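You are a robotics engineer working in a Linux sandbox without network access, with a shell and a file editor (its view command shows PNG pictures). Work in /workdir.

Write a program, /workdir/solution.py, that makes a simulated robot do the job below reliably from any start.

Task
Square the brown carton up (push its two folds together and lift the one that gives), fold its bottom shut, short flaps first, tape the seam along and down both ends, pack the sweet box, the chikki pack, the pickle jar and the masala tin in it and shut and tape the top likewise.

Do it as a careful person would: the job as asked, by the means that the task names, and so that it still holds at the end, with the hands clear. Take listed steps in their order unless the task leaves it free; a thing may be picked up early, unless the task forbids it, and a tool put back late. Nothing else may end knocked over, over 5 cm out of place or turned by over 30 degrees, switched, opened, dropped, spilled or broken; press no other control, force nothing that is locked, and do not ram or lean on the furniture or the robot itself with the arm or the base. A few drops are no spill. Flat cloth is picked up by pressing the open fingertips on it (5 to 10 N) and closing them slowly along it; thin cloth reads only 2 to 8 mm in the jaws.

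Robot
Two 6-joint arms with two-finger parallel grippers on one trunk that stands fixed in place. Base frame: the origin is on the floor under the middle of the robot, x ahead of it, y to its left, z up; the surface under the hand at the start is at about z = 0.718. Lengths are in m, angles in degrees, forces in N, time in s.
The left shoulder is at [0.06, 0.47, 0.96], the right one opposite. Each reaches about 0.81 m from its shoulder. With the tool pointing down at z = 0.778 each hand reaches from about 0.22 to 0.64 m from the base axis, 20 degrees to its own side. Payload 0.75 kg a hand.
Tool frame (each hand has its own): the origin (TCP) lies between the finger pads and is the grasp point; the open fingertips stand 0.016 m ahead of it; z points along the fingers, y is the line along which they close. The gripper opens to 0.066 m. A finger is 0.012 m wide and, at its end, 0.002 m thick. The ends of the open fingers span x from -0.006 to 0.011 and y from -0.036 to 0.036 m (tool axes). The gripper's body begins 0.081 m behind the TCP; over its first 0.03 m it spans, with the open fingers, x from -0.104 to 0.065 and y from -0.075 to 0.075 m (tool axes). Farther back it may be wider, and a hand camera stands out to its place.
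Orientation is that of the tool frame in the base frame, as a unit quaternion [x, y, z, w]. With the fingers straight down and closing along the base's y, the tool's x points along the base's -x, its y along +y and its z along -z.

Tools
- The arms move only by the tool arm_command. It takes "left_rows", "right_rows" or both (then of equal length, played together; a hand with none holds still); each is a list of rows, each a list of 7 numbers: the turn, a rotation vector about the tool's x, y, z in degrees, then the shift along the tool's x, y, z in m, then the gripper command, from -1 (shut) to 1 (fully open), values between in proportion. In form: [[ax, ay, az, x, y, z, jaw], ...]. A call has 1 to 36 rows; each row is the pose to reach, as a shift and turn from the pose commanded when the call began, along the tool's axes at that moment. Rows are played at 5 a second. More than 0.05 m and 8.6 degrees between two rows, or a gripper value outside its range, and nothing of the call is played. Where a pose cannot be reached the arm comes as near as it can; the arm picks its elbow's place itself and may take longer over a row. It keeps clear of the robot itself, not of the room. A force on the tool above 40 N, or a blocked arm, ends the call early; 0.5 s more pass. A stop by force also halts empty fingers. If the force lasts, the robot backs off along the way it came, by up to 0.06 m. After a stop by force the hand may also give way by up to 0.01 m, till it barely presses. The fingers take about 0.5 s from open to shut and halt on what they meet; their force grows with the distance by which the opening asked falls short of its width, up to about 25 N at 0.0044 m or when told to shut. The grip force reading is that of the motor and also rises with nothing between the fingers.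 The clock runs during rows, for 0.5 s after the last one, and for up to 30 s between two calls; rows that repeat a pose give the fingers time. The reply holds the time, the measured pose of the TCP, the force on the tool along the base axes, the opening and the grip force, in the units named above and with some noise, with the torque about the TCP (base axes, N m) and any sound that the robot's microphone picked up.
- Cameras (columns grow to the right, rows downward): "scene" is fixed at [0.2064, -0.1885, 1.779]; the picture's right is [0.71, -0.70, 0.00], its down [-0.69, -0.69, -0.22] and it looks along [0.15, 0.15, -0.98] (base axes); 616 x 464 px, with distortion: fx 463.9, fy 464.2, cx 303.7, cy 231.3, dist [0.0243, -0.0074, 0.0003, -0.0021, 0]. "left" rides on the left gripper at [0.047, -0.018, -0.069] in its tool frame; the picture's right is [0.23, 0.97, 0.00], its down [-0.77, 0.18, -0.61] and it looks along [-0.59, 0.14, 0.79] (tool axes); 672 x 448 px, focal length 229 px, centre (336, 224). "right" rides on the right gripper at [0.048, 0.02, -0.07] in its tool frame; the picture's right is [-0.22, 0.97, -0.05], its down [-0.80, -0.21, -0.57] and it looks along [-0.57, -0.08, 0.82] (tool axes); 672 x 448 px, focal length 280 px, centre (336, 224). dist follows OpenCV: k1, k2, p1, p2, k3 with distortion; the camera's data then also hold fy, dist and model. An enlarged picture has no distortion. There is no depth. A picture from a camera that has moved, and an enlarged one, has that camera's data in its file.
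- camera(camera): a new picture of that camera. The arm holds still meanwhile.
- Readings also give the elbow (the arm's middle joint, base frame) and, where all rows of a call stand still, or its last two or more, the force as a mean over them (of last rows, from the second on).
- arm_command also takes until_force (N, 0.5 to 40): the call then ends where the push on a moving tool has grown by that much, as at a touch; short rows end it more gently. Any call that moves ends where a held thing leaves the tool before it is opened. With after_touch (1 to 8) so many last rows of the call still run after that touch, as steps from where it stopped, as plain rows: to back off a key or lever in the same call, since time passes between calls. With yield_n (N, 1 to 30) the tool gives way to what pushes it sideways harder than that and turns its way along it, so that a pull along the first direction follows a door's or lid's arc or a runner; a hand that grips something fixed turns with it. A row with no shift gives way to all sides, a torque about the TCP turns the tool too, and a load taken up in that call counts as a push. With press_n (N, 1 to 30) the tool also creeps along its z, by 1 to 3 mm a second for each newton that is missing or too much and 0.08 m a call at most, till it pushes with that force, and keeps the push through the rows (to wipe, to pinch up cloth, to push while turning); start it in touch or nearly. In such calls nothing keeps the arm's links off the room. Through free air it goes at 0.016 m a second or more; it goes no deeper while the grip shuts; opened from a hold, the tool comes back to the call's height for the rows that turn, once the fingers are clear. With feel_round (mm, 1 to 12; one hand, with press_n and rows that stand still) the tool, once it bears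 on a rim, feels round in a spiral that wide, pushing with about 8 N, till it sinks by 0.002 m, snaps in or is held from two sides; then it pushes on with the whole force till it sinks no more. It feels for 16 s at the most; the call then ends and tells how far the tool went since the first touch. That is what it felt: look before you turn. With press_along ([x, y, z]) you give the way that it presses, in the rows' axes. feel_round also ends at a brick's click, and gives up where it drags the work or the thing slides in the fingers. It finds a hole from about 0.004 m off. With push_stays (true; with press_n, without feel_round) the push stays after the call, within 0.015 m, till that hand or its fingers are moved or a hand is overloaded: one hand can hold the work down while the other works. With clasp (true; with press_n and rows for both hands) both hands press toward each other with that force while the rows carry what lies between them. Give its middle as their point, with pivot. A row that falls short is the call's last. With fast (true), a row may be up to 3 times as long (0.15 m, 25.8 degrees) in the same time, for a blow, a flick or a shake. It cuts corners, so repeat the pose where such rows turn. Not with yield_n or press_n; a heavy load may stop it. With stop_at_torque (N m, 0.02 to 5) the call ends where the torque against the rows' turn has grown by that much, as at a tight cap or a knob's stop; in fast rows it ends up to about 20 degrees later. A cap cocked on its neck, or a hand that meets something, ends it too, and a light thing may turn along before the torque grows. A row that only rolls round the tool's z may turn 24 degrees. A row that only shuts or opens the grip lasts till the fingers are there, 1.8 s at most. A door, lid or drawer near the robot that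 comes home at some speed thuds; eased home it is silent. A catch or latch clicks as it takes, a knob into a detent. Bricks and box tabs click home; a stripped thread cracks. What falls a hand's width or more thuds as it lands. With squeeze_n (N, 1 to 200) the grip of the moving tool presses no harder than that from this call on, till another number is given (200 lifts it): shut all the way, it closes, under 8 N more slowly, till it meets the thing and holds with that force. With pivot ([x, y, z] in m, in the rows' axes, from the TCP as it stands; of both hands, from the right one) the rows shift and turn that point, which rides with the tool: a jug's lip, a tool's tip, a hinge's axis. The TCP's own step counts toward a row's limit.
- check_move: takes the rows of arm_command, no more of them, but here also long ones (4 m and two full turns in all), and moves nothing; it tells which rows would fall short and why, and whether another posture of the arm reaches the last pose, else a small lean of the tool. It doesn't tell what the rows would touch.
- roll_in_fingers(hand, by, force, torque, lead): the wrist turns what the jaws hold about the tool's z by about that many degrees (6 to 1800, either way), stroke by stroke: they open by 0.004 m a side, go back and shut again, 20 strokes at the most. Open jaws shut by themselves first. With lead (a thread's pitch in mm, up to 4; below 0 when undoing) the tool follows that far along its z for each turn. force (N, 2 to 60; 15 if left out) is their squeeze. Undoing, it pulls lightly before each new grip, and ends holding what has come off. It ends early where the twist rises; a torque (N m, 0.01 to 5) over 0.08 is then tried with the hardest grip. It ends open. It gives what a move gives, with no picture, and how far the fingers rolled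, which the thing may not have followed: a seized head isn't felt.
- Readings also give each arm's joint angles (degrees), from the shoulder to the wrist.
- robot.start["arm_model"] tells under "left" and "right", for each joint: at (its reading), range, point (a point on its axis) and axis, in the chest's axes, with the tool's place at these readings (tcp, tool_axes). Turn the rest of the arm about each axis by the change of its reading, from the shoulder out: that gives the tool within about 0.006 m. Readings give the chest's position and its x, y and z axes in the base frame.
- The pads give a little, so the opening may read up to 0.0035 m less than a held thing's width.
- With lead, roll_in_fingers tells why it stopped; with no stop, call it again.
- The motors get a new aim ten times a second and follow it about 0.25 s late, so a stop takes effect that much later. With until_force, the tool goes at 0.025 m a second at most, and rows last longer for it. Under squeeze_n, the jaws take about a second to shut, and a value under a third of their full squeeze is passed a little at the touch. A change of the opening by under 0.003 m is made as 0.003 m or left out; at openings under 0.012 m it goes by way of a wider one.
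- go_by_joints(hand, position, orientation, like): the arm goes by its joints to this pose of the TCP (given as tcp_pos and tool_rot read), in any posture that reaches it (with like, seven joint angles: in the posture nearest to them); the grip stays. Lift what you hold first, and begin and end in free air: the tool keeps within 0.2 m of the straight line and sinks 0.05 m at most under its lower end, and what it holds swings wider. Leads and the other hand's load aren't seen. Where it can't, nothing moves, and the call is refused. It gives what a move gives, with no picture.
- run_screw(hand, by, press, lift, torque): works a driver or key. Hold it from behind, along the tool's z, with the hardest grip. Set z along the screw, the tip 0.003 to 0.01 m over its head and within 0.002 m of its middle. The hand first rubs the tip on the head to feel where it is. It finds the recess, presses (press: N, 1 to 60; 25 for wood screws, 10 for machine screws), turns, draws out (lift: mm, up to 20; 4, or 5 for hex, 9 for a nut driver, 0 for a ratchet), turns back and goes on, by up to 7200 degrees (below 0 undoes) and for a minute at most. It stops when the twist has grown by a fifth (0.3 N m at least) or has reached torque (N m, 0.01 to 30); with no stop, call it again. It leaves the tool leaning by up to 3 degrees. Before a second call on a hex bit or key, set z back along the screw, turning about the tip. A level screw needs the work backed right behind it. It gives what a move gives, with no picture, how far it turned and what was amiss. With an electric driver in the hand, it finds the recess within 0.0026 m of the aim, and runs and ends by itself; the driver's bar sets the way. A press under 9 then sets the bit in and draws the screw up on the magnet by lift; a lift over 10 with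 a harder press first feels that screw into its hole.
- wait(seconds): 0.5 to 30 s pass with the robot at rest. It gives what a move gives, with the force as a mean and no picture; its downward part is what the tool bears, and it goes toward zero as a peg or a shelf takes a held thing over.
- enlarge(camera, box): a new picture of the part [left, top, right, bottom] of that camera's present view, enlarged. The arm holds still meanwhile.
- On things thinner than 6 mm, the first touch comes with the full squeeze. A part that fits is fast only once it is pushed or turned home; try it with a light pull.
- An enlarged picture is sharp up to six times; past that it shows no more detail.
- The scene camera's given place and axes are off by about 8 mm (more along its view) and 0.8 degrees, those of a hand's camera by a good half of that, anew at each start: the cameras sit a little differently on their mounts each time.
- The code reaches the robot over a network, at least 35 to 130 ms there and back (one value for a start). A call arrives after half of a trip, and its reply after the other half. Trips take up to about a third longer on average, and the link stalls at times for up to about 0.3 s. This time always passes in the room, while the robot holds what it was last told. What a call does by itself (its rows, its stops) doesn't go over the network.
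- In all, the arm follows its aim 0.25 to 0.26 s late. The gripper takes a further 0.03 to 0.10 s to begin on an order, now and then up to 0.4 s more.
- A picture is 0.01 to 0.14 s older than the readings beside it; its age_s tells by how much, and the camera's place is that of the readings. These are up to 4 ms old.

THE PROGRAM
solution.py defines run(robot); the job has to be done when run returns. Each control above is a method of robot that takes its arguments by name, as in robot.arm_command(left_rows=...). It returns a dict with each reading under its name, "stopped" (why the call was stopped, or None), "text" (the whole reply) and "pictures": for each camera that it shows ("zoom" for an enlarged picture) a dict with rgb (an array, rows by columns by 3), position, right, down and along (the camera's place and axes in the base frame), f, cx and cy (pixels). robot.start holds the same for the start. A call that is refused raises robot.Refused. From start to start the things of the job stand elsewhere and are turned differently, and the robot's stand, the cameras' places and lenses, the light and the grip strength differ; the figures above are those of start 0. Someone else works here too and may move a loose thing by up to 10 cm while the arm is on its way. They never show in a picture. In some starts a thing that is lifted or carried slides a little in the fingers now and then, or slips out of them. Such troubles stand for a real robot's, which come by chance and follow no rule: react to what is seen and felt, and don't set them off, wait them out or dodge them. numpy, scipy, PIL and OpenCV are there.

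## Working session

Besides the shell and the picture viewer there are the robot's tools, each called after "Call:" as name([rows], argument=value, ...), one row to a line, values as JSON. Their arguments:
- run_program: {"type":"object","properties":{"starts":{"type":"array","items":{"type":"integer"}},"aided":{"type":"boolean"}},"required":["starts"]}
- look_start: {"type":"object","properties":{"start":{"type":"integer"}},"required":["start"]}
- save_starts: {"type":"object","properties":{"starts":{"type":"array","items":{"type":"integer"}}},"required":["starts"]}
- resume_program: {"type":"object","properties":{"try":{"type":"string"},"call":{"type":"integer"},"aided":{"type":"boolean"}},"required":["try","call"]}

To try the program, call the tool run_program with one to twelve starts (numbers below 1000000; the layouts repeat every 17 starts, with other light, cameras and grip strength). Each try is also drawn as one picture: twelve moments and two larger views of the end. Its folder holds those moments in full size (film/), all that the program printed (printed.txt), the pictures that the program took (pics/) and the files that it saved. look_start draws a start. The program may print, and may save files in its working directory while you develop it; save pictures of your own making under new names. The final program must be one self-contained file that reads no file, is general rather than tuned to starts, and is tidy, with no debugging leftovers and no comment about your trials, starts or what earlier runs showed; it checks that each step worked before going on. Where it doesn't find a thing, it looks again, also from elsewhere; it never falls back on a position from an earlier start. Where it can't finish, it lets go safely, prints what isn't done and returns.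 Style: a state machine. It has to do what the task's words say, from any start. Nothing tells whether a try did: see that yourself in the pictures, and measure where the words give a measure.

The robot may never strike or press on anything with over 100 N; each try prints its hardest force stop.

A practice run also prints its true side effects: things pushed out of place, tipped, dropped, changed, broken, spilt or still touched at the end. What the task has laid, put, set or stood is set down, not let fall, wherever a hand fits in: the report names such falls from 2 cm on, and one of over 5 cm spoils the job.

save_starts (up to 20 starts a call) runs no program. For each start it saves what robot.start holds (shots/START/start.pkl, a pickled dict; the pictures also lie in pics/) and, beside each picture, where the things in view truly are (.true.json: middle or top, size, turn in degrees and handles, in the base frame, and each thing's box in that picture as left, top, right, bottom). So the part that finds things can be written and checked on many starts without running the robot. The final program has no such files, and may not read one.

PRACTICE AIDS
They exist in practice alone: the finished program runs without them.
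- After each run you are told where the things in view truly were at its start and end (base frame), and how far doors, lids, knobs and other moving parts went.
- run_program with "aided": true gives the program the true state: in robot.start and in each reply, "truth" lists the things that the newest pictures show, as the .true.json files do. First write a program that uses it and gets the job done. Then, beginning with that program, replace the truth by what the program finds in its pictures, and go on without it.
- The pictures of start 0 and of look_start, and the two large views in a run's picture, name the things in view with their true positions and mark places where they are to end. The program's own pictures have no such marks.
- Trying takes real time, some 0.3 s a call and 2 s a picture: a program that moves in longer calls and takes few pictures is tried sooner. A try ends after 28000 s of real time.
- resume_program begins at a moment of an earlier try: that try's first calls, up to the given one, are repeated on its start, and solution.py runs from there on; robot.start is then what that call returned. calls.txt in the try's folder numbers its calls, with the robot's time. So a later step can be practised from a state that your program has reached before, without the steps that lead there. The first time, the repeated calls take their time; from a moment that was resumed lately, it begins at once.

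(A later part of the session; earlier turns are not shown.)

```bash
cd /workdir && cat src/arms.py
```

```text
# ---------------------------------------------------------------- the arms

class Trouble(Exception):
    """A step did not go as planned."""


TIP = vec(0.004, 0.0, 0.016)
TIP_FRONT, TIP_BACK = vec(0.0093, 0.0, 0.016), vec(-0.001, 0.0, 0.016)  # the corners toward and away from the camera
OPEN = 0.066
TABLE = 0.72
STIFFNESS = vec(220, 160, 400, 55, 120, 23)
PLATFORM = (pose((-0.1, 0, 0.81)), vec(0.28, 0.61, 0.025))


def twist(p):
    return pose(p[:3], cv2.Rodrigues(np.radians(p[3:6]))[0])


def hand_balls(width):
    """Balls (x, y, z, radius) that fill the gripper, in the tool's axes."""
    balls = [(0.054, 0, -0.082, 0.017), (0.03, 0, -0.09, 0.012), (-0.03, 0, -0.1, 0.016), (-0.055, 0, -0.125, 0.018),
             (-0.075, 0, -0.122, 0.026), (-0.097, 0, -0.113, 0.026), (0, 0, -0.125, 0.034), (0, 0, -0.16, 0.034)]
    balls += [(0, y, -0.092, 0.024) for y in (-0.058, -0.03, 0, 0.03, 0.058)]
    finger = [(0.004, 0.001, 0.012, 0.004), (0.004, 0.004, 0.001, 0.008), (0.003, 0.008, -0.013, 0.011),
              (0.01, 0.012, -0.03, 0.011), (-0.007, 0.012, -0.03, 0.011), (0.016, 0.016, -0.053, 0.015), (-0.015, 0.016, -0.055, 0.015)]
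    return np.array(balls + [(x, s * (y + width / 2), z, r) for x, y, z, r in finger for s in (1, -1)])


def box_gap(balls, box):
    """The least distance from balls to a box, given as its pose and half sizes."""
    d = np.abs((balls[:, :3] - box[0][:3, 3]) @ box[0][:3, :3]) - box[1]
    return (np.linalg.norm(np.maximum(d, 0), axis=1) + np.minimum(d.max(1), 0) - balls[:, 3]).min()


def ball_gap(a, b):
    return (np.linalg.norm(a[:, None, :3] - b[:, :3], axis=2) - a[:, None, 3] - b[:, 3]).min()


class Arm:
    """One arm: its readings, how it truly stands, and how it answers a command."""

    def __init__(self, hand):
        self.hand = hand
        self.calibrate(np.zeros(18))
        self.bracket = self.mount = np.eye(4)
        self.jaw = 1.0
        self.way = np.zeros(6)
        self.trim = np.zeros(6)
        self.weight = (0.0, np.zeros(3))
        self.push = (np.zeros(3), TIP)
        self.held = np.zeros((0, 4))
        self.sure = False

    def calibrate(self, p):
        at = pose(shoulder(self.hand))
        self.base, self.zero, self.flange = at @ twist(p[:6]) @ inv(at), p[6:12], twist(p[12:18])

    def read(self, reply):
        h = self.hand
        self.q = np.delete(np.asarray(reply[h + '_joint angles'], float), 2)
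        self.reading = pose(reply[h + '_tcp_pos'], Rotation.from_quat(reply[h + '_tool_rot']).as_matrix())
        self.width = reply[h + '_grip_width']

    def tool_at(self, q):
        return self.base @ forward(self.hand, q + self.zero)[0] @ self.flange

    def truly(self, q, reading):
        return self.base @ forward(self.hand, q + self.zero)[0] @ inv(forward(self.hand, q)[0]) @ reading @ self.flange

    @property
    def tool(self):
        """Where the tool truly is."""
        return self.truly(self.q, self.reading)

    @property
    def aim(self):
        """Where the tool is meant to be."""
        return self.tool_at(self.goal)

    def solutions(self, T):
        found = postures(self.hand, inv(self.base) @ T @ inv(self.flange))
        return [q - self.zero for q in found if slack(q - self.zero) > 1.5 and q[2] > 20]

    def follow(self, poses, q):
        """The joint path through poses from q on, or None where the arm can't keep to it."""
        path = []
        for T in poses:
            found = self.solutions(T)
            if not found:
                return None
            near = min(found, key=lambda s: np.abs(s - q).sum())
            if np.abs(near - q).max() > 45:
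                return None
            path.append(q := near)
        return path

    def balls(self, q, width=None):
        T, elbow, wrist = forward(self.hand, q + self.zero)
        own = np.vstack([hand_balls(self.width if width is None else width), self.held])
        links = [(*(elbow + (wrist - elbow) * t), r) for t, r in ((0, 0.055), (0.2, 0.04), (0.4, 0.03), (0.6, 0.035), (0.8, 0.042), (1, 0.042))]
        balls = np.vstack([np.c_[apply(T, own[:, :3]), own[:, 3]], links])
        balls[:, :3] = apply(self.base, balls[:, :3])
        return balls

    def order(self, q):
        """The pose to command so that the soft, rubbing joints come to q, bearing the load and the push."""
        self.way = np.clip(self.way + (q - self.goal) / 0.15, -1, 1)
        self.trim *= math.exp(-np.abs(q - self.goal).max() / 25)
        self.goal = q
        T, elbow, wrist = forward(self.hand, q)
        top, side = shoulder(self.hand), SIDE[self.hand]
        out = rot(EZ, -side * q[0]) @ EX
        fore = unit(wrist - elbow)
        pitch = np.cross(EZ, out)
        lever = out @ (elbow - top + 0.65 * (wrist - elbow) + 0.06 * T[:3, 2])
        sag = vec(0, 3.7 * lever, 1.0 * out @ (wrist - elbow), 0, 0.2 * out @ T[:3, 2], 0)
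        rub = vec(0.14, 0.29 + 2.1 * abs(lever), 0.33, 0.15, 0.25, 0.1)
        joints = zip((-side * EZ, pitch, pitch, -side * fore, rot(fore, -side * q[3]) @ pitch, -side * T[:3, 2]),
                     (top, top, elbow, wrist, wrist, wrist))
        efforts = [(self.weight[0] * EZ, apply(T, self.weight[1])), (self.push[0], apply(T, self.push[1]))]
        torque = np.array([sum(axis @ np.cross(at - point, force) for force, at in efforts) for axis, point in joints])
        return forward(self.hand, q - sag + rub * self.way + self.trim + np.degrees(torque / STIFFNESS))[0]


class Body:
    """Both arms, moved in true base coordinates."""

    def __init__(self, robot):
        self.robot = robot
        self.arms = {h: Arm(h) for h in HANDS}
        self.table = TABLE
        self.things = {}
        self.sounds = ''
        self.take(robot.start)
        for arm in self.arms.values():
            self.guess_command(arm)

    def __getitem__(self, hand):
        return self.arms[hand]

    def take(self, reply):
        self.reply = reply
        self.sounds += f"{reply.get('heard') or ''} "
        for arm in self.arms.values():
            arm.read(reply)

    @staticmethod
    def guess_command(arm):
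        arm.goal, arm.way, arm.trim, arm.sure = arm.q, np.zeros(6), np.zeros(6), False
        arm.push = (np.zeros(3), TIP)
        arm.command = arm.order(arm.q)

    def rest(self, seconds=0.5):
        self.take(self.robot.wait(seconds=seconds))

    def play(self, paths, **options):
        """Send joint paths of equal length, one row for each posture unless the step is too long."""
        orders = {h: [self[h].command] + [self[h].order(q) for q in path] for h, path in paths.items()}
        rows = {h: [] for h in paths}
        for i in range(len(next(iter(paths.values())))):
            gaps = [gap(o[i], o[i + 1]) for o in orders.values()]
            n = max(1, *(math.ceil(max(d / 0.048, a / 8.3)) for d, a in gaps))
            for h, o in orders.items():
                rows[h] += [blend(o[i], o[i + 1], (k + 1) / n) for k in range(n)]
        count = len(next(iter(rows.values())))
        size = math.ceil(count / math.ceil(count / 36))
        for first in range(0, count, size):
            args = {}
            for h in rows:
                steps = [inv(self[h].command) @ T for T in rows[h][first:first + size]]
                args[h + '_rows'] = [np.r_[rotvec(D[:3, :3]), D[:3, 3], self[h].jaw].tolist() for D in steps]
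            self.take(self.robot.arm_command(**args, **options))
            for h in rows:
                self[h].command = rows[h][first:first + size][-1]
            if self.reply['stopped']:
                for h in rows:
                    self.guess_command(self[h])
                    self[h].command = self[h].reading
                raise Trouble('a move was stopped: ' + str(self.reply['stopped']))

    def move(self, left=None, right=None, speed=0.08, spin=30.0, settle=0.0, **options):
        """Straight moves through the given poses, both hands in step."""
        ways = {h: [p] if isinstance(p, np.ndarray) else list(p) for h, p in zip(HANDS, (left, right)) if p is not None}
        legs = max(map(len, ways.values()))
        ways = {h: [self[h].aim] + w + w[-1:] * (legs - len(w)) for h, w in ways.items()}
        poses = {h: [] for h in ways}
        for i in range(legs):
            n = max(1, *(math.ceil(5 * max(d / speed, a / spin) - 0.2) for d, a in (gap(w[i], w[i + 1]) for w in ways.values())))
            for h, w in ways.items():
                poses[h] += [blend(w[i], w[i + 1], (k + 1) / n) for k in range(n)]
        paths = {h: self[h].follow(p, self[h].goal) for h, p in poses.items()}
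        for h, path in paths.items():
            if path is None:
                raise Trouble(f'the {h} hand cannot reach along its path')
        self.play(paths, **options)
        if settle:
            self.settle(*ways, within=settle)

    def settle(self, *hands, within=0.0015):
        """In free air, trim the command until the hands are where they are meant to be."""
        for _ in range(3):
            off = [h for h in hands if gap(self[h].tool, self[h].aim)[0] > within]
            if not off:
                break
            for h in off:
                arm = self[h]
                path = arm.follow([arm.tool], arm.q)
                miss = arm.goal - (path[0] if path and abs(arm.q[4]) > 10 else arm.q)
                arm.way = np.where(np.abs(miss) > 0.12, np.sign(miss), arm.way)
                arm.trim = np.clip(arm.trim + 0.8 * miss * (np.abs(miss) > 0.12), -2, 2)
            self.play({h: [self[h].goal] * 2 for h in off})

    def grip(self, opening, *hands, squeeze=200):
        """Set the jaws while the hands stand still."""
        jaw = 2 * opening / OPEN - 1
        hands = [h for h in hands if self[h].jaw != jaw]
        for h in hands:
            self[h].jaw = jaw
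        if hands:
            self.play({h: [self[h].goal] * (4 if opening else 7) for h in hands}, squeeze_n=squeeze)

    def bear(self, hand, force=(0, 0, 0), at=TIP):
        """From the next move on, lean on what the tool's point `at` touches with about this force."""
        self[hand].push = (np.asarray(force, float), at)

    def room(self, hand, q, width=None, skip=()):
        """The least distance between the arm in posture q and everything else."""
        balls = self[hand].balls(q, width)
        other = self[HANDS[hand == 'left']]
        gaps = [box_gap(balls, box) for name, boxes in self.things.items() if name not in skip for box in boxes]
        gaps.append(box_gap(balls, PLATFORM) - 0.005)
        if 'table' not in skip:
            gaps.append((balls[:, 2] - balls[:, 3]).min() - self.table)
        if 'arm' not in skip:
            gaps.append(ball_gap(balls, other.balls(other.goal)) - 0.01)
        return min(gaps)

    def route(self, hand, goal, margin=0.03):
        """Postures between which the arm can swing freely, from where it is to the goal."""
        start = self[hand].goal
        ends = [(q, min(self.room(hand, q), margin) - 0.003) for q in (start, goal)]

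        def free(a, b):
            n = math.ceil(np.abs((b - a) * (1, 1, 1, 0.4, 0.5, 0.4)).max() / 2.5)
            for k in sorted(range(1, n + 1), key=lambda k: -(k & -k)):
                q = a + (b - a) * k / n
                if self.room(hand, q) < min(margin, *(room + 0.0008 * np.abs(q - end).max() for end, room in ends)):
                    return False
            return True

        if free(start, goal):
            return [start, goal]
        rng = np.random.default_rng(0)
        reached = ([[start]], [[goal]])
        for attempt in range(900):
            side = attempt % 2
            way = reached[side][rng.integers(len(reached[side])) if attempt > 60 else 0]
            toward = (goal, start)[side] - way[-1]
            q = way[-1] + toward * rng.uniform(0, 0.7) + rng.normal(0, 1, 6) * vec(10, 8, 10, 15, 15, 15) * min(0.3 + attempt / 80, 2.5)
            q[1] -= rng.uniform(0, 25)
            q = np.clip(q, np.maximum(JOINT_LO + 5, vec(-60, -45, 25, -175, -175, -175)), np.minimum(JOINT_HI - 5, vec(95, 65, 150, 175, 175, 175)))
            if not free(way[-1], q):
                continue
            reached[side].append(way + [q])
            for rest in sorted(reached[1 - side], key=lambda w: np.abs(w[-1] - q).sum())[:3]:
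                if free(q, rest[-1]):
                    whole = (way + [q] + rest[::-1])[::1 - 2 * side]
                    short = [0]
                    while short[-1] < len(whole) - 1:
                        i = short[-1]
                        short.append(next(j for j in range(len(whole) - 1, i, -1) if j == i + 1 or free(whole[i], whole[j])))
                    return [whole[i] for i in short]
        raise Trouble(f'no free way for the {hand} arm')

    def posture_for(self, hand, poses):
        """The joint path through these poses that suits the arm best, or None."""
        arm = self[hand]
        fine = [poses[0]]
        for A, B in zip(poses, poses[1:]):
            d, a = gap(A, B)
            n = max(1, math.ceil(max(d / 0.02, a / 8)))
            fine += [blend(A, B, (k + 1) / n) for k in range(n)]
        paths = [p for p in (arm.follow(fine, q) for q in arm.solutions(poses[0])) if p]
        return min(paths, key=lambda p: np.abs(p[0] - arm.goal).sum() + 2 * abs(p[0][3]), default=None)

    def can(self, hand, poses, width=OPEN, skip=(), margin=0.002):
        """Whether the hand can go through these poses with ease, touching only the table and what is skipped."""
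        path = self.posture_for(hand, poses)
        return bool(path) and all(slack(q) > 4 and q[2] > 30 for q in path) and all(
            self.room(hand, q, width, (*skip, 'table', 'arm')) > margin for q in path[::-1])

    def travel(self, hand, target, then=()):
        """Go round everything to a pose, in a posture from which the poses in `then` can follow; or to a posture."""
        arm = self[hand]
        if target.ndim == 2:
            path = self.posture_for(hand, [target, *then])
            if path is None:
                raise Trouble(f'the {hand} hand cannot reach its work')
            target = path[0]
        if np.abs(target - arm.goal).max() < 0.01:
            return
        if not arm.sure and self.room(hand, arm.goal) > 0.02:
            T = arm.order(arm.goal)
            self.take(self.robot.go_by_joints(hand=hand, position=T[:3, 3].tolist(), like=np.insert(arm.goal, 2, 0).tolist(),
                                              orientation=Rotation.from_matrix(T[:3, :3]).as_quat().tolist()))
            arm.command, arm.sure = T, True
        stops = self.route(hand, target)
        pace = 0.6 if len(arm.held) else 1.0
        path = []
        for a, b in zip(stops, stops[1:]):
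            probes = [forward(hand, a + (b - a) * k / 6)[0] for k in range(7)]
            worst = max(max(d / 0.044, t / 7.8) for d, t in map(gap, probes, probes[1:]))
            n = max(1, math.ceil(max(6 * worst, np.abs(b - a).max() / 10) / pace))
            path += [a + (b - a) * k / n for k in [0.4, *range(1, n), n - 0.3, n]]
        self.play({hand: path + path[-1:]})
        if np.abs(arm.q - arm.goal).max() > 12 or gap(arm.tool, arm.aim)[0] > 0.025:
            self.guess_command(arm)
            raise Trouble(f'the {hand} arm did not arrive')
```

```bash
cd /workdir && cat src/eyes.py
```

```text
# ---------------------------------------------------------------- looking

REST = vec(-10, -10, 85, 0, 100, 0)
CELL = 0.004
FLOOR_PLAN = np.stack(np.meshgrid(np.arange(0.1, 1.0, CELL), np.arange(-0.9, 0.8, CELL), indexing='ij'), -1)
FLAT = carton_parts(2.1)
ARM_SPREAD = vec(0.004, 0.004, 0.004, 0.3, 0.3, 0.3, 0.6, 0.6, 0.6, 2.5, 2.5, 2.5, 0.001, 0.001, 0.001, 0.4, 0.4, 0.4)
SCENE_SPREAD = vec(0.008, 0.008, 0.02, 0.8, 0.8, 0.8)
GOODS = {'sweet box': vec(0.12, 0.052, 0.036), 'chikki pack': vec(0.089, 0.0495, 0.028),
         'pickle jar': vec(0.0545, 0.0545, 0.0575), 'masala tin': vec(0.052, 0.052, 0.046)}
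GUN_RED = [drum(0.0373, (0.0528, 0.053)), rounded((-0.189, -0.06), (-0.037, -0.016), (0.013, 0.045), 0.004)]
GUN_ROLL = drum(0.054, (0.005, 0.053))
COLOURS = {'chikki pack': blue_map, 'sweet box': pink_map, 'pickle jar': yellow_map}


def plan_of(view, image, z, outside=0.0, cells=FLOOR_PLAN):
    """A picture laid out on the floor plan, for things at the height z."""
    return sample(image, view.project(np.dstack([cells, np.full(cells.shape[:2], z)])), outside)


def vote(views, colour, *heights):
    """For each cell of the floor plan, from -1 to 1, whether a column of this colour stands on it."""
    total = 0.0
    for view in views:
        signed = (2 * colour(view) - 1) * (1 - view.hidden)
        total = total + np.min([plan_of(view, signed, z) for z in heights], 0)
    return np.clip(total, -1, 1).astype(np.float32)


def best_place(layers, yaws):
    """The x, y, yaw and score at which footprints best cover their votes; a footprint is a set of corners."""
    best = (0.0, 0.0, 0.0, -1.0)
    n = math.ceil(max(np.linalg.norm(shape[:, :2], axis=1).max() for _, shape in layers) / CELL)
    for yaw in yaws:
        score, area = 0.0, 0.0
        for votes, shape in layers:
            stamp = np.zeros((2 * n + 1, 2 * n + 1), np.float32)
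            cells = (shape @ rot(EZ, yaw).T)[:, 1::-1] / CELL + n
            cv2.fillPoly(stamp, [cv2.convexHull(cells.round().astype(np.int32))], 1)
            score, area = score + cv2.filter2D(votes, -1, stamp, borderType=cv2.BORDER_CONSTANT), area + stamp.sum()
        score = cv2.GaussianBlur(score / area, (0, 0), 1)
        if score.max() > best[3]:
            best = (*FLOOR_PLAN.reshape(-1, 2)[score.argmax()], float(yaw), float(score.max()))
    return best


def cells_of(points):
    return ((np.asarray(points)[..., :2] - FLOOR_PLAN[0, 0]) / CELL).round().astype(np.int32)


def plan_at(plan, points):
    i, j = np.moveaxis(np.clip(cells_of(points), 0, np.array(plan.shape) - 1), -1, 0)
    return plan[i, j]


def distance_plan(shapes):
    """For each cell of the floor plan, the distance to the nearest of these convex shapes."""
    free = np.ones(FLOOR_PLAN.shape[:2], np.uint8)
    for shape in shapes:
        cv2.fillPoly(free, [cv2.convexHull(cells_of(shape)[:, ::-1].copy())], 0)
    return ndimage.distance_transform_edt(free) * CELL


def coloured_part(name, size):
    """The part of one of the goods that has its telling colour, about the middle of the whole."""
    if name == 'pickle jar':
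        return drum(0.482, (0.27, 0.47)) * size
    return rounded(*(size[:, None] * (-0.5, 0.5)), 0.002)


def finger_parts(width):
    """Each finger's wedge and root, in the tool's axes."""
    tip = block((-0.00107, 0.0093), (0, 0.0005), (0.016,))
    middle = block((-0.0165, 0.0204), (0.004, 0.0211), (-0.034,))
    root = block((-0.028, 0.028), (0.007, 0.0265), (-0.057, -0.07))
    return [(np.vstack([end, middle]) + (0, width / 2, 0)) * (1, s, 1) for end in (tip, root) for s in (1, -1)]


class Eyes:
    """The three cameras, and what is known of how they and the arms truly stand."""

    def __init__(self, body):
        self.body = body
        self.series = []
        self.inside = FLOOR_PLAN[..., 0] - 0.17
        pictures = body.robot.start['pictures']
        self.whole = View(pictures['scene'])
        self.whites = {name: np.zeros(2) for name in pictures}
        for h in HANDS:
            body[h].bracket = body[h].mount = inv(body[h].reading) @ View(pictures[h]).given
        self.adopt(np.r_[np.zeros(42), TABLE])

    def shot(self, camera):
        return self.prepare(camera, self.body.robot.camera(camera=camera)['pictures'][camera])

    def zoom(self, at, half):
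        """An enlarged scene picture that reaches `half` metres round a point."""
        size = vec(*self.whole.hidden.shape[::-1])
        span = size * min(half * self.whole.focal[1] / apply(inv(self.whole.pose), at)[2] / size[1], 0.5)
        middle = np.clip(self.whole.project(at), span, size - span)
        box = np.r_[middle - span, middle + span].round().astype(int).tolist()
        return self.prepare('scene', self.body.robot.enlarge(camera='scene', box=box)['pictures']['zoom'])

    def prepare(self, camera, picture):
        view = View(picture)
        view.camera, view.white = camera, self.whites[camera]
        view.arms = {h: (arm.q, view.given @ inv(arm.bracket) if h == camera else arm.reading, arm.width)
                     for h, arm in self.body.arms.items()}
        self.mask(view)
        return view

    def pose_of(self, view):
        if view.camera == 'scene':
            return self.fix @ view.given
        arm = self.body[view.camera]
        return arm.truly(*view.arms[view.camera][:2]) @ arm.mount

    def mask(self, view):
        """Place the camera and mark what the robot and its stand hide from it."""
        view.pose = self.pose_of(view)
        view.hidden[:] = 0
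        view.hide(apply(PLATFORM[0], block((-1, 1), (-1, 1), (-1, 1)) * (PLATFORM[1] + 0.005)))
        for h, (q, reading, width) in view.arms.items():
            arm = self.body[h]
            if h == view.camera:
                for part in finger_parts(width):
                    view.hide(apply(arm.truly(q, reading), part))
            else:
                upper = np.linspace(shoulder(h) - 0.08 * EZ, forward(h, q)[1], 8)
                view.hide_balls(np.vstack([arm.balls(q, width), np.c_[upper, np.full(8, 0.055)]]))

    def viewpoints(self, hand, target, near, far, count=60):
        """Free postures from which the hand's camera sees the target."""
        arm, rng, found = self.body[hand], np.random.default_rng(1), []
        for _ in range(2500):
            away = rot(EZ, rng.uniform(-180, 180)) @ rot(EY, rng.uniform(0, 55)) @ EZ
            R = axes(-away, rot(EZ, rng.uniform(-180, 180)) @ EX) @ rot(EY, 20)
            eye = target + away * rng.uniform(near, far)
            if box_gap(np.c_[np.linspace(target, eye, 12), np.zeros(12)], PLATFORM) < 0.06:
                continue
            found += [q for q in arm.solutions(placed(R, arm.mount[:3, 3], eye))
                      if slack(q) > 10 and 30 < q[2] < 135 and abs(q[4]) > 15 and abs(q[3]) < 100 and self.body.room(hand, q) > 0.04]
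            if len(found) >= count:
                break
        return found

    def balance(self, views, flat=None):
        """Take the colour of the table round the flat carton as the camera's white."""
        bare = (np.abs(FLOOR_PLAN - (0.45, -0.1)) < (0.2, 0.5)).all(2)
        if flat is not None:
            own = (FLOOR_PLAN - flat[:2]) @ rot(EZ, flat[2])[:2, :2] - (WIDE / 2, 0)
            bare &= (np.abs(own) > (0.23, 0.17)).any(2)
        tints = [plan_of(v, v.tint, self.body.table)[bare & (plan_of(v, v.hidden, self.body.table, 1) == 0)] for v in views]
        self.whites[views[0].camera][:] = np.median(np.vstack(tints), 0)

    def fit_mount(self, hand, views):
        """Find the camera's seat on the hand from the fingers, which stay put while the room behind them changes."""
        arm, view = self.body[hand], copy.copy(views[0])
        view.rgb = np.mean([v.rgb for v in views], 0)
        light = cv2.GaussianBlur(view.rgb.max(2), (0, 0), 0.8)
        dark = -1.2 * np.log(light + 10)
        wedges = finger_parts(view.arms[hand][2])[:2]
        view.pose, view.hidden = arm.bracket, np.zeros_like(view.hidden)
        for wedge in wedges:
            view.hide(np.vstack([wedge[:4], 0.28 * wedge[:4] + 0.72 * wedge[4:]]), 40)
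        view.hidden = 1 - view.hidden
        p, share = fit_outline(lambda p: [(wedges, arm.bracket @ twist(p))], np.zeros(6), (0.004, 0.004, 0.009, 0.3, 0.3, 0.3),
                               [(view, dark)], (36, 24, 12, 6, 4))
        arm.mount = arm.bracket @ twist(p)
        return share

    def find_flat(self, views):
        """The flat carton's x, y and yaw, roughly."""
        z = self.body.table + 0.008
        x, y, yaw, score = best_place([(vote(views, card_map, z), block((-0.187, 0.187), (-0.131, 0.131), (0,)))], range(-180, 0, 3))
        if score < 0.3:
            raise Trouble('the flat carton is not in sight')
        return vec(x - cosd(yaw) * WIDE / 2, y - sind(yaw) * WIDE / 2, yaw)

    def calibrate(self, views, flat):
        """Fit the arms, the scene camera and the table's height to the flat carton's outline, in these and all earlier views."""
        series = self.series + [(views, flat)]
        sights = [(v, card_map(v)) for group, _ in series for v in group]

        def model(p):
            self.adopt(p[:43])
            return [(FLAT, inv(lying(*at, p[42])) @ self.pose_of(v)) for (group, _), at in zip(series, p[43:].reshape(-1, 3)) for v in group]

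        places = np.concatenate([at for _, at in series])
        start = np.r_[np.zeros(42), TABLE, places]
        spread = np.r_[ARM_SPREAD, ARM_SPREAD, SCENE_SPREAD, 0.015, (0.03, 0.03, 4) * len(series)]
        known = self.known
        p = np.r_[known, places]
        for reaches in ((12,) if self.series else (70, 45, 28), (16, 9, 5, 4)):
            p, share = fit_outline(model, start, spread, sights, reaches, p)
            self.adopt(p[:43])
            for view, _ in sights:
                self.mask(view)
        if share < 0.75:
            self.adopt(known)
            raise Trouble('the cameras do not agree on the flat carton')
        self.series = [(group, at) for (group, _), at in zip(series, p[43:].reshape(-1, 3))]
        return p[-3:]

    def adopt(self, known):
        self.known = known
        for h, own in zip(HANDS, (known[:18], known[18:36])):
            self.body[h].calibrate(own)
        self.fix = self.whole.given @ twist(known[36:42]) @ inv(self.whole.given)
        self.body.table = known[42]

    def find_table(self, view):
        """How far each cell of the floor plan lies inside the table's front and left edges and inside the picture."""
        z = self.body.table
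        light = plan_of(view, view.rgb.mean(2), z)
        slopes = np.stack(np.gradient(cv2.GaussianBlur(light / np.percentile(light, 90), (0, 0), 1)), -1)
        slopes *= cv2.erode(1 - plan_of(view, view.hidden, z, 1), np.ones((7, 7)))[..., None]
        x, y = np.moveaxis(FLOOR_PLAN, 2, 0)

        def edge(facing, zone):
            out = vec(cosd(facing), sind(facing))
            lines = np.bincount((FLOOR_PLAN[zone] @ out * 1000 + 1000.5).astype(int), np.clip(-slopes[zone] @ out, -0.1, 0.1), 2500)
            lines = ndimage.gaussian_filter1d(lines, 4)
            return lines.max(), out, np.argmax(lines > 0.7 * lines.max()) / 1000 - 1

        edges = max(([edge(180 + yaw, (x < 0.4) & (np.abs(y) < 0.5)), edge(90 + yaw, (y > 0.25) & (np.abs(x - 0.55) < 0.25))]
                     for yaw in np.arange(-24.75, 25, 0.5)), key=lambda pair: 0.3 * pair[0][0] + pair[1][0])
        limits = [at - FLOOR_PLAN @ out for strength, out, at in edges if strength > 0.3]
        self.inside = np.min([x - 0.17, ndimage.distance_transform_edt(light > 0) * CELL, *limits], 0)

    def find_leaflet(self, view):
        """The box round the leaflet's leaning board: roughly by its print, then by its lower and side edges."""
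        z = self.body.table
        strips = [(vote([view], print_map, z + 0.265 * t), block((-0.21, 0.21), (0.193 * t - 0.024, 0.193 * t + 0.024), (0,)))
                  for t in (0.1, 0.37, 0.63, 0.9)]
        x, y, yaw, score = best_place(strips, range(-130, -49, 3))
        if score < 0.2:
            raise Trouble('the leaflet is not in sight')
        light = np.where(view.hidden, np.nan, np.log(cv2.GaussianBlur(view.rgb.mean(2), (0, 0), 0.8) + 4)).astype(np.float32)
        sides = np.array([np.linspace(a, b, 30) for a, b in (((-0.2, 0, 0), (0.2, 0, 0)), ((-0.21, 0, 0), (-0.21, 0.3, 0)), ((0.21, 0, 0), (0.21, 0.3, 0)))])
        inward = vec(EY, EX, -EX)[:, None] * 0.003
        shifts = block(*[np.arange(-0.05, 0.05, 0.003)] * 2, (0,))
        best = (-1.0, None)
        for turn in range(-15, 16):
            board = upright(x, y, z, yaw + turn) @ pose(R=rot(EX, 54))
            within, beyond = (sample(light, view.project(apply(board, p.reshape(-1, 3)) + shifts[:, None]), np.nan) for p in (sides + inward, sides - inward))
            score = np.clip(np.nan_to_num(within - beyond), -0.1, 0.1).mean(1)
            if score.max() > best[0]:
                best = (score.max(), shifted(board, shifts[score.argmax()]))
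        return best[1] @ pose((0, 0.164, -0.05)), vec(0.215, 0.17, 0.05)

    def find_gun(self, views):
        """The frame of the tape gun as it lies on the table, or None."""
        z = self.body.table
        layers = [(vote(views, lambda v: np.maximum(red_map(v), tape_map(v)), z + 0.053), GUN_ROLL),
                  (vote(views, red_map, z + 0.053), GUN_RED[0]), (vote(views, red_map, z + 0.02, z + 0.04), GUN_RED[1])]
        *start, score = best_place(layers, range(-180, 180, 5))
        p, share = fit_outline(lambda p: [(GUN_RED, inv(upright(p[0], p[1], z, p[2])) @ v.pose) for v in views],
                               start, (0.01, 0.01, 5), [(v, red_map(v)) for v in views], (14, 8, 4))
        return upright(p[0], p[1], z, p[2]) if score > 0.35 and share > 0.5 else None

    def find_good(self, name, view, expected=None, floor=0.0):
        """The box round one of the goods as it stands at this height over the table, or None."""
        z, size = self.body.table + floor, GOODS[name]
        if name not in COLOURS:
            return self.find_tin(view, expected, z + size[2])
        colour, shape = COLOURS[name], coloured_part(name, size) + size[2] / 2 * EZ
        yaws, tall = ((0,), 0.001) if size[0] == size[1] else (range(0, 180, 6), 0.025)
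        votes = np.where(self.inside >= 0, vote([view], colour, z + shape[:, 2].min(), z + shape[:, 2].max()), np.float32(-1))
        *start, score = best_place([(votes, shape)], yaws)
        p, share = fit_outline(lambda p: [([shape * p[3] * (1, 1, p[4])], inv(upright(p[0], p[1], z, p[2])) @ view.pose)],
                               (*start, 1, 1), (0.01, 0.01, 6, 0.05, tall), [(view, colour(view))], (16, 9, 5, 4))
        size = size * p[3] * (1, 1, p[4])
        return (upright(p[0], p[1], z + size[2] / 2, p[2]), size / 2) if score > 0.1 and share > 0.5 else None

    def find_tin(self, view, expected, z):
        """The tin's lid has the table's colour: seek a sharp ring round a plain, colourless disc."""
        cells, step = cv2.resize(FLOOR_PLAN[15:190, 100:390], None, fx=2.5, fy=2.5), CELL / 2.5
        gx, gy = np.gradient(np.log(plan_of(view, cv2.GaussianBlur(view.rgb.mean(2), (0, 0), 0.6), z, 0, cells) + 4))
        grain = (gx + 1j * gy) ** 2 / (gx * gx + gy * gy + 0.012 ** 2)
        bare = copy.copy(view)
        bare.hidden = view.hidden | (np.hypot(*tints(view)) > 0.25)
        for name in ('leaflet', 'chikki pack'):
            for box in self.body.things.get(name, ()):
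                bare.hide(corners(box))
        plain = cv2.blur((1.0 - plan_of(bare, bare.hidden, z, 1, cells)) * (np.hypot(gx, gy) < 0.06), (19, 19))
        plain *= cv2.resize(self.inside[15:190, 100:390], None, fx=2.5, fy=2.5) >= 0
        if expected is not None:
            plain *= 1 + 0.6 * (np.linalg.norm(cells - expected[:2], axis=2) < 0.015)
        round_about = np.add.outer(np.arange(-21, 22), 1j * np.arange(-21, 22)) * step
        best = (0.0,)
        for radius in np.arange(0.0225, 0.029, 0.001):
            ring = np.exp(-((np.abs(round_about) - radius) / 0.0013) ** 2)
            ring = ring / ring.sum() * np.exp(2j * np.angle(round_about))
            score = (cv2.filter2D(grain.real, -1, ring.real) + cv2.filter2D(grain.imag, -1, ring.imag)) * plain
            best = max(best, (score.max(), radius + 0.0005, *cells.reshape(-1, 2)[score.argmax()]))
        tall = GOODS['masala tin'][2]
        return (pose((*best[2:], z - tall / 2)), vec(best[1], best[1], tall / 2)) if best[0] > 0.58 else None

    def find_held(self, hand, parts, colour, hold):
        """The tool's pose in the frame of the thing that it holds, given about what it is; or None."""
        view = self.shot(hand)
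        mount = self.body[hand].mount
        p, share = fit_outline(lambda p: [(parts, hold @ twist(p) @ mount)], np.zeros(6), (0.006, 0.001, 0.006, 1.5, 10, 1.5),
                               [(view, colour(view))], (50, 30, 16, 8, 4))
        return hold @ twist(p) if share > 0.4 else None

    def find_carton(self, views, carton, free):
        """Correct the first `free` numbers of the carton's state, by the area that it covers and then by its outline."""
        table, start = self.body.table, carton.state
        sights = [(v, card_map(v)) for v in views]
        small = [cv2.resize((2 * member - 1) * (1 - v.hidden), None, fx=0.25, fy=0.25, interpolation=cv2.INTER_AREA) for v, member in sights]
        reach = vec(0.1, 0.1, 30, 40, 100, 100, 100, 100, 25, 10, 25, 10)[:free]

        def parts(p):
            return carton.parts(table, np.r_[p, start[free:]])

        def masks(p):
            shape = parts(p)
            for view, signed in zip(views, small):
                mask = np.zeros(signed.shape, np.uint8)
                for px in np.clip((view.project(shape) - 1.5) * 4, -3e4, 3e4).astype(np.int32):
                    cv2.fillConvexPoly(mask, cv2.convexHull(px), 1, cv2.LINE_8, 4)
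                yield mask

        def cover(p):
            return sum((mask * signed).sum() / area for mask, signed, area in zip(masks(p), small, areas)) - 0.04 * np.abs((p - start[:free]) / reach).sum()

        p = start[:free]
        areas = [max(mask.sum(), 1000) for mask in masks(p)]
        for scale, count in ((1, 2), (0.5, 3), (1, free), (0.3, free), (0.15, free)):
            for step in np.diag(reach * scale)[:count]:
                p = max((p + step * k for k in np.linspace(-1, 1, 9)), key=cover)
        p, share = fit_outline(lambda p: [(shape, v.pose) for shape in [parts(p)] for v in views], p, reach * 0.1, sights, (16, 9, 5, 4))
        if share < 0.55:
            raise Trouble('the carton is not as it should be')
        carton.state = np.r_[p, start[free:]]
```

```bash
cd /workdir && sed -n 1,430p src/job.py
```

```text
# ---------------------------------------------------------------- loose things

GUN = 'tape gun'
GUN_BLOCKS = [block((-0.054, 0.054), (-0.054, 0.054), (0, 0.058)), block((-0.19, -0.05), (-0.037, -0.016), (0, 0.046)),
              block((0.04, 0.118), (-0.073, -0.02), (0, 0.058))]
GUN_GRASP = placed(lean(EX, 46, True), (0.004, 0, 0.006), (-0.069, -0.0265, 0.018))
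GUN_BRACED = placed(lean(EX, 39, True), (0.004, 0, 0.006), (-0.0715, -0.0265, 0.018))  # its tail rests against the hand
ROLLER = vec(0.1055, -0.061, 0.029)
WORK_ZONE = [block((0.29, 0.57), (-0.3, 0.1), (0,))]
SEARCH_SPOTS = ((0.45, 0.2), (0.55, -0.15), (0.45, -0.5), (0.45, 0.45))


def is_round(name):
    return GOODS[name][0] == GOODS[name][1]


def rim_points(shapes):
    """Points along the footprints of upright blocks."""
    return np.vstack([np.linspace(shape[i], shape[j], 4, endpoint=False) for shape in shapes for i, j in ((0, 2), (2, 6), (6, 4), (4, 0))])


def hover(T, table):
    """From where the hand's camera sees what is to be grasped at T."""
    return shifted(T, 0.03 * T[:3, 0] * (1, 1, 0) + (table + 0.11 - apply(T, TIP)[2]) * EZ)


class Bench:
    """The goods and the tape gun: finding, taking, moving and setting them down."""

    def __init__(self, body, eyes):
        self.body, self.eyes = body, eyes
        self.frames, self.halves = {}, {}
        self.load = self.hand = self.hold = None
        self.gun_home = None

    def shapes(self, name, frame):
        return [apply(frame, b) for b in GUN_BLOCKS] if name == GUN else [corners((frame, self.halves[name]))]

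    def note(self, name, frame):
        self.frames[name] = frame
        self.body.things[name] = [box_of(shape) for shape in self.shapes(name, frame)]

    def clear_of(self, skip):
        """The floor plan's distances from all things but these."""
        return distance_plan([corners(box) for name, boxes in self.body.things.items() if name not in skip for box in boxes])

    def spot(self, name, *views):
        """Note where these views show a thing; whether they do."""
        before = self.frames.get(name)
        if name == GUN:
            frame = self.eyes.find_gun(views)
        else:
            frame, half = self.eyes.find_good(name, views[0], None if before is None else before[:3, 3]) or (None, None)
            if frame is not None:
                self.halves[name] = (half + self.halves.get(name, half)) / 2
                if before is not None and is_round(name):
                    frame[:3, :3] = before[:3, :3]
                elif before is not None and frame[:3, 0] @ before[:3, 0] < 0:
                    frame = frame @ upright(0, 0, 0, 180)
        if frame is not None:
            self.note(name, frame)
        return frame is not None

    def seek(self, names, hands):
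        """Find things anew: with the scene camera while these hands are out of its way, else with their cameras."""
        body, eyes = self.body, self.eyes
        spots = [vec(*xy, body.table) for xy in SEARCH_SPOTS]
        if names == [GUN]:
            spots.sort(key=lambda at: at[1])

        def views():
            for h in hands:
                body.travel(h, REST)
            for at in spots:
                yield eyes.zoom(at, 0.28)
            for turn in range(2):
                for at in spots:
                    h = min(hands, key=lambda h: np.linalg.norm(at - shoulder(h)))
                    for q in eyes.viewpoints(h, at, 0.3, 0.42, 2)[turn:turn + 1]:
                        body.travel(h, q)
                        yield eyes.shot(h)

        for view in views():
            names = [name for name in names if not self.spot(name, view)]
            if not names:
                return
        raise Trouble(f'the {names[0]} is not to be found')

    def reach_for(self, name, hand, hold, opening=OPEN):
        """Look at a thing from close by and, if it is still there, put the open fingers round it."""
        body, before = self.body, self.frames[name]
        T = before @ hold
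        above = raised(T, 0.1) if name == GUN else hover(T, body.table)
        body.grip(opening, hand)
        body.travel(hand, above, [raised(T, 0.05), T])
        seen = self.spot(name, self.eyes.shot(hand), *([self.eyes.shot('scene')] if name == GUN else []))
        if not seen:
            self.seek([name], [hand])
        distance, angle = gap(before, self.frames[name])
        if distance > 0.012 or angle > 6:
            raise Trouble(f'the {name} has been moved')
        T = self.frames[name] @ hold
        body.travel(hand, above, [raised(T, 0.05), T])
        body.move(**{hand: raised(T, 0.045)}, settle=0.0015)
        body.move(**{hand: T}, speed=0.04, settle=0.003)
        if gap(body[hand].tool, T)[0] > 0.008:
            raise Trouble(f'the fingers did not get round the {name}')

    def take(self, name, hand, hold):
        """Grasp a thing and lift it."""
        body, arm = self.body, self.body[hand]
        if name == GUN:
            width, squeeze, weight, balls = 0.021, 200, 3.0, vec((-0.01, -0.01, 0.029, 0.065), (0.09, -0.05, 0.029, 0.04))
        else:
            x, y, z = self.halves[name]
            width, squeeze, weight, balls = 2 * y, 10, 1.5, vec(*[(k * (x - y), 0, 0, math.hypot(y, z)) for k in (0, -1, 1)])
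        self.reach_for(name, hand, hold)
        body.grip(0, hand, squeeze=squeeze)
        if abs(arm.width - width) > 0.009:
            raise Trouble(f'the {name} is not in the jaws')
        self.load, self.hand, self.hold = name, hand, GUN_BRACED if name == GUN else hold
        del body.things[name]
        arm.held = np.c_[apply(inv(self.hold), balls[:, :3]), balls[:, 3]]
        arm.weight = (weight, arm.held[0, :3])
        body.move(**{hand: raised(arm.aim, 0.03)}, speed=0.03)
        body.move(**{hand: raised(arm.aim, 0.03)})

    def check_hold(self):
        """See how the load sits in the fingers now."""
        name = self.load
        if self.body[self.hand].width < 0.012:
            raise Trouble(f'the {name} has slipped out')
        if name == GUN:
            hold = self.eyes.find_held(self.hand, GUN_RED, red_map, self.hold)
        elif name in COLOURS:
            hold = self.eyes.find_held(self.hand, [coloured_part(name, 2 * self.halves[name])], COLOURS[name], self.hold)
        else:
            hold = None
        if hold is not None:
            self.hold = hold

    def release(self, frame, opening=OPEN):
        arm = self.body[self.hand]
        arm.weight, arm.held = (0.0, TIP), np.zeros((0, 4))
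        self.note(self.load, frame)
        self.load = None
        self.body.grip(opening, self.hand)

    def set_down(self, frame):
        """Carry the load to a place on the table and let go of it there."""
        body, hand = self.body, self.hand
        body.travel(hand, raised(frame @ self.hold, 0.05), [frame @ self.hold])
        self.check_hold()
        T = frame @ self.hold
        body.move(**{hand: raised(T, 0.015)}, settle=0.002)
        body.move(**{hand: raised(T, -0.001)}, speed=0.02)
        self.release(frame)
        body.move(**{hand: raised(T, 0.07)})

    def grasp(self, name, turn, tilt, offset=0.0):
        """The tool's pose in the frame of one of the goods."""
        depth = 0.015 if name == 'chikki pack' else 0.019
        return upright(0, 0, 0, turn) @ placed(lean(EX, 90 - tilt), TIP, (offset, 0, self.halves[name][2] - depth))

    def graspable(self, name, hand, hold, frame, margin=0.002):
        T = frame @ hold
        skip = (name, 'carton') if max(box[0][2, 3] for box in self.body.things['carton']) < self.body.table + 0.02 else (name,)
        return self.body.can(hand, [raised(T, 0.1) if name == GUN else hover(T, self.body.table), raised(T, 0.05), T], OPEN, skip, margin)

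    def packing_grasp(self, name, frame, margin=0.002):
        """A grasp from above with which the left hand can take the thing from there into the carton, or None."""
        if is_round(name):
            out = heading(frame[:3, 3] - shoulder('left')) - heading(frame[:3, 0])
            holds = [self.grasp(name, out + turn, 10) for turn in sorted(range(-150, 151, 30), key=abs)]
        else:
            holds = sorted((self.grasp(name, turn, 0, 0.013) for turn in (0, 180)), key=lambda hold: (frame @ hold)[:3, 0] @ (0.5, -1, 0))
        return next((hold for hold in holds if self.graspable(name, 'left', hold, frame, margin)), None)

    def plan_move(self, name, zone):
        """A hand, a grasp and a place out of the zone from which the thing can be packed, or at least nearer to the left hand."""
        here, half = self.frames[name], self.halves[name]
        z, room = self.body.table + half[2], self.clear_of([name])
        places = block(np.arange(0.24, 0.68, 0.012), np.arange(-0.1, 0.6, 0.012), (0,) if is_round(name) else range(0, 360, 30))
        frames = np.array([upright(x, y, z, yaw) for x, y, yaw in places])
        rim = drum(half[0], (0,), n=12) if is_round(name) else rim_points(self.shapes(name, np.eye(4)))
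        rims = np.einsum('nij,kj->nki', frames[:, :3, :3], rim) + frames[:, None, :3, 3]
        free, outside = plan_at(room, rims).min(1), plan_at(zone, rims).min(1)
        far = np.linalg.norm(places[:, :2] - shoulder('left')[:2], axis=1)
        safe = (free > 0.025) & (plan_at(self.eyes.inside, rims).min(1) > 0.012)
        cost = (0.1 * np.linalg.norm(places[:, :2] - here[:2, 3], axis=1) - np.minimum(free, 0.04) - 2 * np.minimum(outside, 0.025)
                - np.minimum(plan_at(self.eyes.inside, rims).min(1), 0.03))
        goals = (('left', safe & (outside > 0.012) & (far < 0.6), cost, True), ('right', safe & (far < 0.66), far + cost, False))
        turns = range(0, 360, 30 if is_round(name) else 180)
        for hand, allowed, order, final in goals:
            ranked = frames[allowed][np.argsort(order[allowed])]
            holds = [self.grasp(name, turn, tilt) for tilt in (0, 15, 30, -15, 42) for turn in turns]
            holds = [hold for hold in holds if self.graspable(name, hand, hold, here)][:6]
            for hold in holds:
                for frame in ranked[:150 if final else None]:
                    if is_round(name):
                        swing = heading(frame[:3, 3] - shoulder(hand)) - heading(here[:3, 3] - shoulder(hand))
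                        frame = pose(frame[:3, 3], rot(EZ, swing) @ here[:3, :3])
                    if self.graspable(name, hand, hold, frame) and not (final and self.packing_grasp(name, frame, 0.008) is None):
                        return hand, hold, frame
        return None

    def make_room(self, names, zone):
        """Move one of these goods if any stands in the zone or can't be packed from where it is; whether one was moved."""
        amiss = [name for name in names if self.packing_grasp(name, self.frames[name]) is None
                 or plan_at(zone, rim_points(self.shapes(name, self.frames[name] @ np.diag([0.8 if is_round(name) else 1] * 3 + [1])))).min() < 0.002]
        if not amiss:
            return False
        for name in sorted(names, key=lambda name: min(gap(self.frames[name], self.frames[other])[0] for other in amiss)):
            plan = self.plan_move(name, zone)
            if plan:
                self.take(name, *plan[:2])
                self.set_down(plan[2])
                return True
        raise Trouble(f'there is no way to move the {amiss[0]} aside')

    def gun_handy(self, frame, zone, margin):
        return plan_at(zone, rim_points(self.shapes(GUN, frame))).min() > margin and all(
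            self.graspable(GUN, 'right', GUN_GRASP, frame @ upright(0, 0, 0, turn), margin) for turn in (-400 * margin, 400 * margin))

    def slide_gun(self, goals):
        """Slide the gun by its handle to the first of these places to which there is a way."""
        body, here, room = self.body, self.frames[GUN], self.clear_of([GUN])
        holds = [placed(rot(EX, side) @ lean(EX, dip, flipped), TIP, (-0.085, -0.0265, 0.02))
                 for side in (0, 12, -12) for dip in (90, 110) for flipped in (False, True)]
        holds = [hold for hold in holds if self.graspable(GUN, 'right', hold, here, 0.006)]
        least = min(plan_at(room, rim_points(self.shapes(GUN, here))).min(), 0.012)
        for goal in goals:
            for hold in holds:
                way = [blend(here @ hold, goal @ hold, t) for t in np.linspace(0, 1, 9)]
                rims = np.vstack([rim_points(self.shapes(GUN, T @ inv(hold))) for T in way])
                if plan_at(room, rims).min() >= least and body.can('right', [raised(way[0], 0.1), *way, raised(way[-1], 0.07)], OPEN, [GUN]):
                    self.reach_for(GUN, 'right', hold, 0.05)
                    body.grip(0, 'right', squeeze=12)
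                    if self.gun_home is None:
                        self.gun_home = self.frames[GUN]
                    body.move(right=way[-1], speed=0.05, spin=20)
                    self.note(GUN, goal)
                    body.grip(0.05, 'right')
                    body.move(right=raised(way[-1], 0.07))
                    if not self.spot(GUN, self.eyes.shot('right'), self.eyes.shot('scene')):
                        self.seek([GUN], ['right'])
                    return
        raise Trouble('there is no way to slide the tape gun')

    def make_gun_handy(self, zone):
        """Slide the gun out of the zone to where it can be taken for taping, if it has to be; whether it was slid."""
        here = self.frames[GUN]
        if self.gun_handy(here, zone, 0.004):
            return False
        goals = [upright(x, y, self.body.table, yaw) for x, y, yaw in block(np.arange(0.38, 0.66, 0.02), np.arange(-0.66, -0.38, 0.02), range(-40, 70, 10))]
        goals.sort(key=lambda goal: np.dot(gap(here, goal), (1, 0.0015)))
        self.slide_gun(goal for goal in goals if self.gun_handy(goal, zone, 0.018))
        return True


# ---------------------------------------------------------------- the job

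FLAT_SPOT, STAND_SPOT = vec(0.43, -0.02, -90), vec(0.39, -0.04, -90)
BOTTOM_SPOT, TOP_SPOT = vec(0.38, -0.09, -15), vec(0.39, 0.01, -20)
WATCH = vec(50, -38, 125, 0, 58, 0)
SLOTS = {'sweet box': (-0.01, 0.0), 'chikki pack': (0.056, 0.0), 'pickle jar': (-0.002, 0.032), 'masala tin': (-0.002, -0.032)}
MM = 0.001
STEPS = ['square the carton', 'tape the bottom', *(f'pack the {name}' for name in GOODS), 'tape the top', 'put the tape gun back']
MOST_VISITS, MOST_TROUBLES = 16, 14


def at_flap(side, angle, radius):
    """A point on a long flap that is folded in by an angle, in the rim's frame."""
    return vec(0, side * ((WIDE + BOARD) / 2 - radius * sind(angle)), radius * cosd(angle))


def on_seam(x, y, z, dip):
    """The left hand with its fingertips side by side along the seam, in the rim's frame."""
    return placed(lean(-EY, dip, True), TIP_BACK, vec(x, y, z) * MM)


def gun_at(x, z, pitch):
    """The gun upright over the seam with its roller at x, z, in the rim's frame."""
    return placed(rot(EY, pitch) @ np.column_stack([unit(EX - EZ), unit(EX + EZ), -EY]), ROLLER, vec(x, 0, z) * MM)


class Job:
    """The states of the job. Each begins with a look, checks its own outcome and returns the next state."""

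    def __init__(self, robot):
        self.body = Body(robot)
        self.eyes = Eyes(self.body)
        self.bench = Bench(self.body, self.eyes)
        self.carton = None
        self.done = []
        self.visits = collections.Counter()

    # -- looking at the carton

    @property
    def frame(self):
        return self.carton.frame(self.body.table)

    @property
    def unpacked(self):
        return [name for name in GOODS if f'pack the {name}' not in self.done]

    def expect(self, carton=None):
        self.carton = carton or self.carton
        self.body.things['carton'] = [box_of(part) for part in self.carton.parts(self.body.table)]

    def glance(self, free=None):
        """Find the carton from where the hands are."""
        carton = self.carton
        views = [self.eyes.zoom(carton.parts(self.body.table).mean((0, 1)), 0.27), *map(self.eyes.shot, HANDS)]
        self.eyes.find_carton(views, carton, free or {0: 4, ON_BOTTOM: 8, ON_FLAPS: 12}[carton.rim])
        self.expect()
        return views

    def inspect(self):
        """Stand back and find the carton."""
        self.expect()
        for h in HANDS:
            self.body.travel(h, WATCH)
        self.body.grip(OPEN, *HANDS)
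        return self.glance()

    def approach(self, opening, **ways):
        """Bring hands to the starts of their ways, and make sure that the carton has stayed put meanwhile."""
        self.body.grip(opening, *ways)
        for h, way in ways.items():
            self.body.travel(h, way[0], way[1:])
        self.body.settle(*ways)
        now = copy.copy(self.carton)
        self.eyes.find_carton([self.eyes.zoom(self.frame[:3, 3], 0.3)], now, 3)
        if not now.near(self.carton.place, 0.015, 6):
            raise Trouble('the carton has been moved')

    def both(self, opening, stance, steps, speed=0.035):
        """Both hands in step from either side; stance(side, *step) is a pose and a push in the rim's frame."""
        K = self.frame
        if opening is not None:
            self.approach(opening, **{h: [K @ stance(SIDE[h], *step)[0] for step in steps] for h in HANDS})
            steps = steps[1:]
        for step in steps:
            goals = {}
            for h in HANDS:
                T, push = stance(SIDE[h], *step)
                goals[h] = K @ T
                self.body.bear(h, K[:3, :3] @ push)
            self.body.move(**goals, speed=speed, spin=22)

    def look_round(self, count):
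        """Pictures of the flat carton from postures of both arms that differ as much as can be."""
        body, views = self.body, {h: [] for h in HANDS}
        for h in HANDS:
            choice, tour = self.eyes.viewpoints(h, apply(self.frame, (WIDE / 2, 0, 0)), 0.26, 0.45, 80), [REST]
            for _ in range(count):
                tour.append(max(choice, key=lambda q: min(np.linalg.norm((q - p) * (1.5, 1.5, 1, 1, 1, 0.5)) for p in tour)))
            tour = tour[1:]
            while tour:
                body.travel(h, tour.pop(int(np.argmin([np.abs(q - body[h].goal).max() for q in tour]))))
                views[h].append(self.eyes.shot(h))
            body.travel(h, REST)
        return views

    # -- getting ready

    def survey(self):
        """Find how the arms and cameras truly stand, and where everything is."""
        body, eyes = self.body, self.eyes
        body.things = {'unknown': [(pose((0.5, 0, 0.75)), vec(0.5, 1, 0.05)), (pose((0.82, 0, 0.85)), vec(0.2, 0.7, 0.15))]}
        for h in sorted(HANDS, key=lambda h: -abs(body[h].tool[1, 3])):
            body.travel(h, REST)
        scene = eyes.shot('scene')
        eyes.balance([scene])
        self.carton = Carton(eyes.find_flat([scene]), 2.1)
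        flat = self.carton.place
        eyes.balance([scene], flat)
        views = self.look_round(8)
        for h in HANDS:
            eyes.balance(views[h], flat)
            eyes.fit_mount(h, views[h])
        flat = eyes.calibrate([scene, *views['left'], *views['right']], flat)
        eyes.find_table(scene)
        body.things = {'leaflet': [eyes.find_leaflet(scene)], 'unknown': body.things['unknown'][:1]}
        self.expect(Carton(flat, 2.1))
        self.bench.seek(list(GOODS), HANDS)
        if not self.bench.spot(GUN, scene, *views['right']):
            self.bench.seek([GUN], HANDS)
        del body.things['unknown']
        return self.clear_table

    def flat_way(self):
        """The flat carton's frames on the way to its working spot, which keeps off the leaflet."""
        middle, room = pose((WIDE / 2, 0, 0)), distance_plan([corners(self.body.things['leaflet'][0])])
        for back in (0, 0.01, 0.02, 0.03, 0.04):
            goal = upright(FLAT_SPOT[0] - back, FLAT_SPOT[1], self.body.table, FLAT_SPOT[2])
            way = [blend(self.frame @ middle, goal @ middle, t) for t in np.linspace(0, 1, 9)]
            swept = [apply(T, block((-0.19, 0.19), (-0.133, 0.133), (0, 0.01))) for T in way]
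            if plan_at(room, rim_points(swept[2:])).min() > 0.015:
                break
        return [T @ inv(middle) for T in way], swept

    def clear_table(self):
        """Move the goods and the gun out of the way of the carton and the hands."""
        zone = distance_plan(WORK_ZONE + self.flat_way()[1])
        if self.bench.make_room(self.unpacked, zone):
            self.bench.seek(self.unpacked, HANDS)
            return self.clear_table
        return self.clear_table if self.bench.make_gun_handy(zone) else self.slide_flat

    def slide_flat(self):
        """Slide the flat carton under the fingertips to where both hands can work on it."""
        body = self.body
        self.inspect()
        way = self.flat_way()[0]
        if self.carton.near(vec(*way[-1][:2, 3], FLAT_SPOT[2]), 0.012, 4):
            return self.calibrate

        def touch(hand, frames, spots):
            out = unit((apply(inv(frames[4]), -shoulder(hand) + 2 * frames[4][:3, 3])) * (1, 1, 0))
            for dip, spot in itertools.product((90, 75, 60), spots):
                poses = [F @ placed(lean(out, dip), TIP_FRONT, (*spot, 0.008)) for F in frames]
                poses = [raised(poses[0], 0.05), *poses, raised(poses[-1], 0.05)]
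                if plan_at(self.eyes.inside, poses[1][:3, 3]) > 0.04 and body.can(hand, poses, OPEN, ['carton']):
                    return poses
            return None
```

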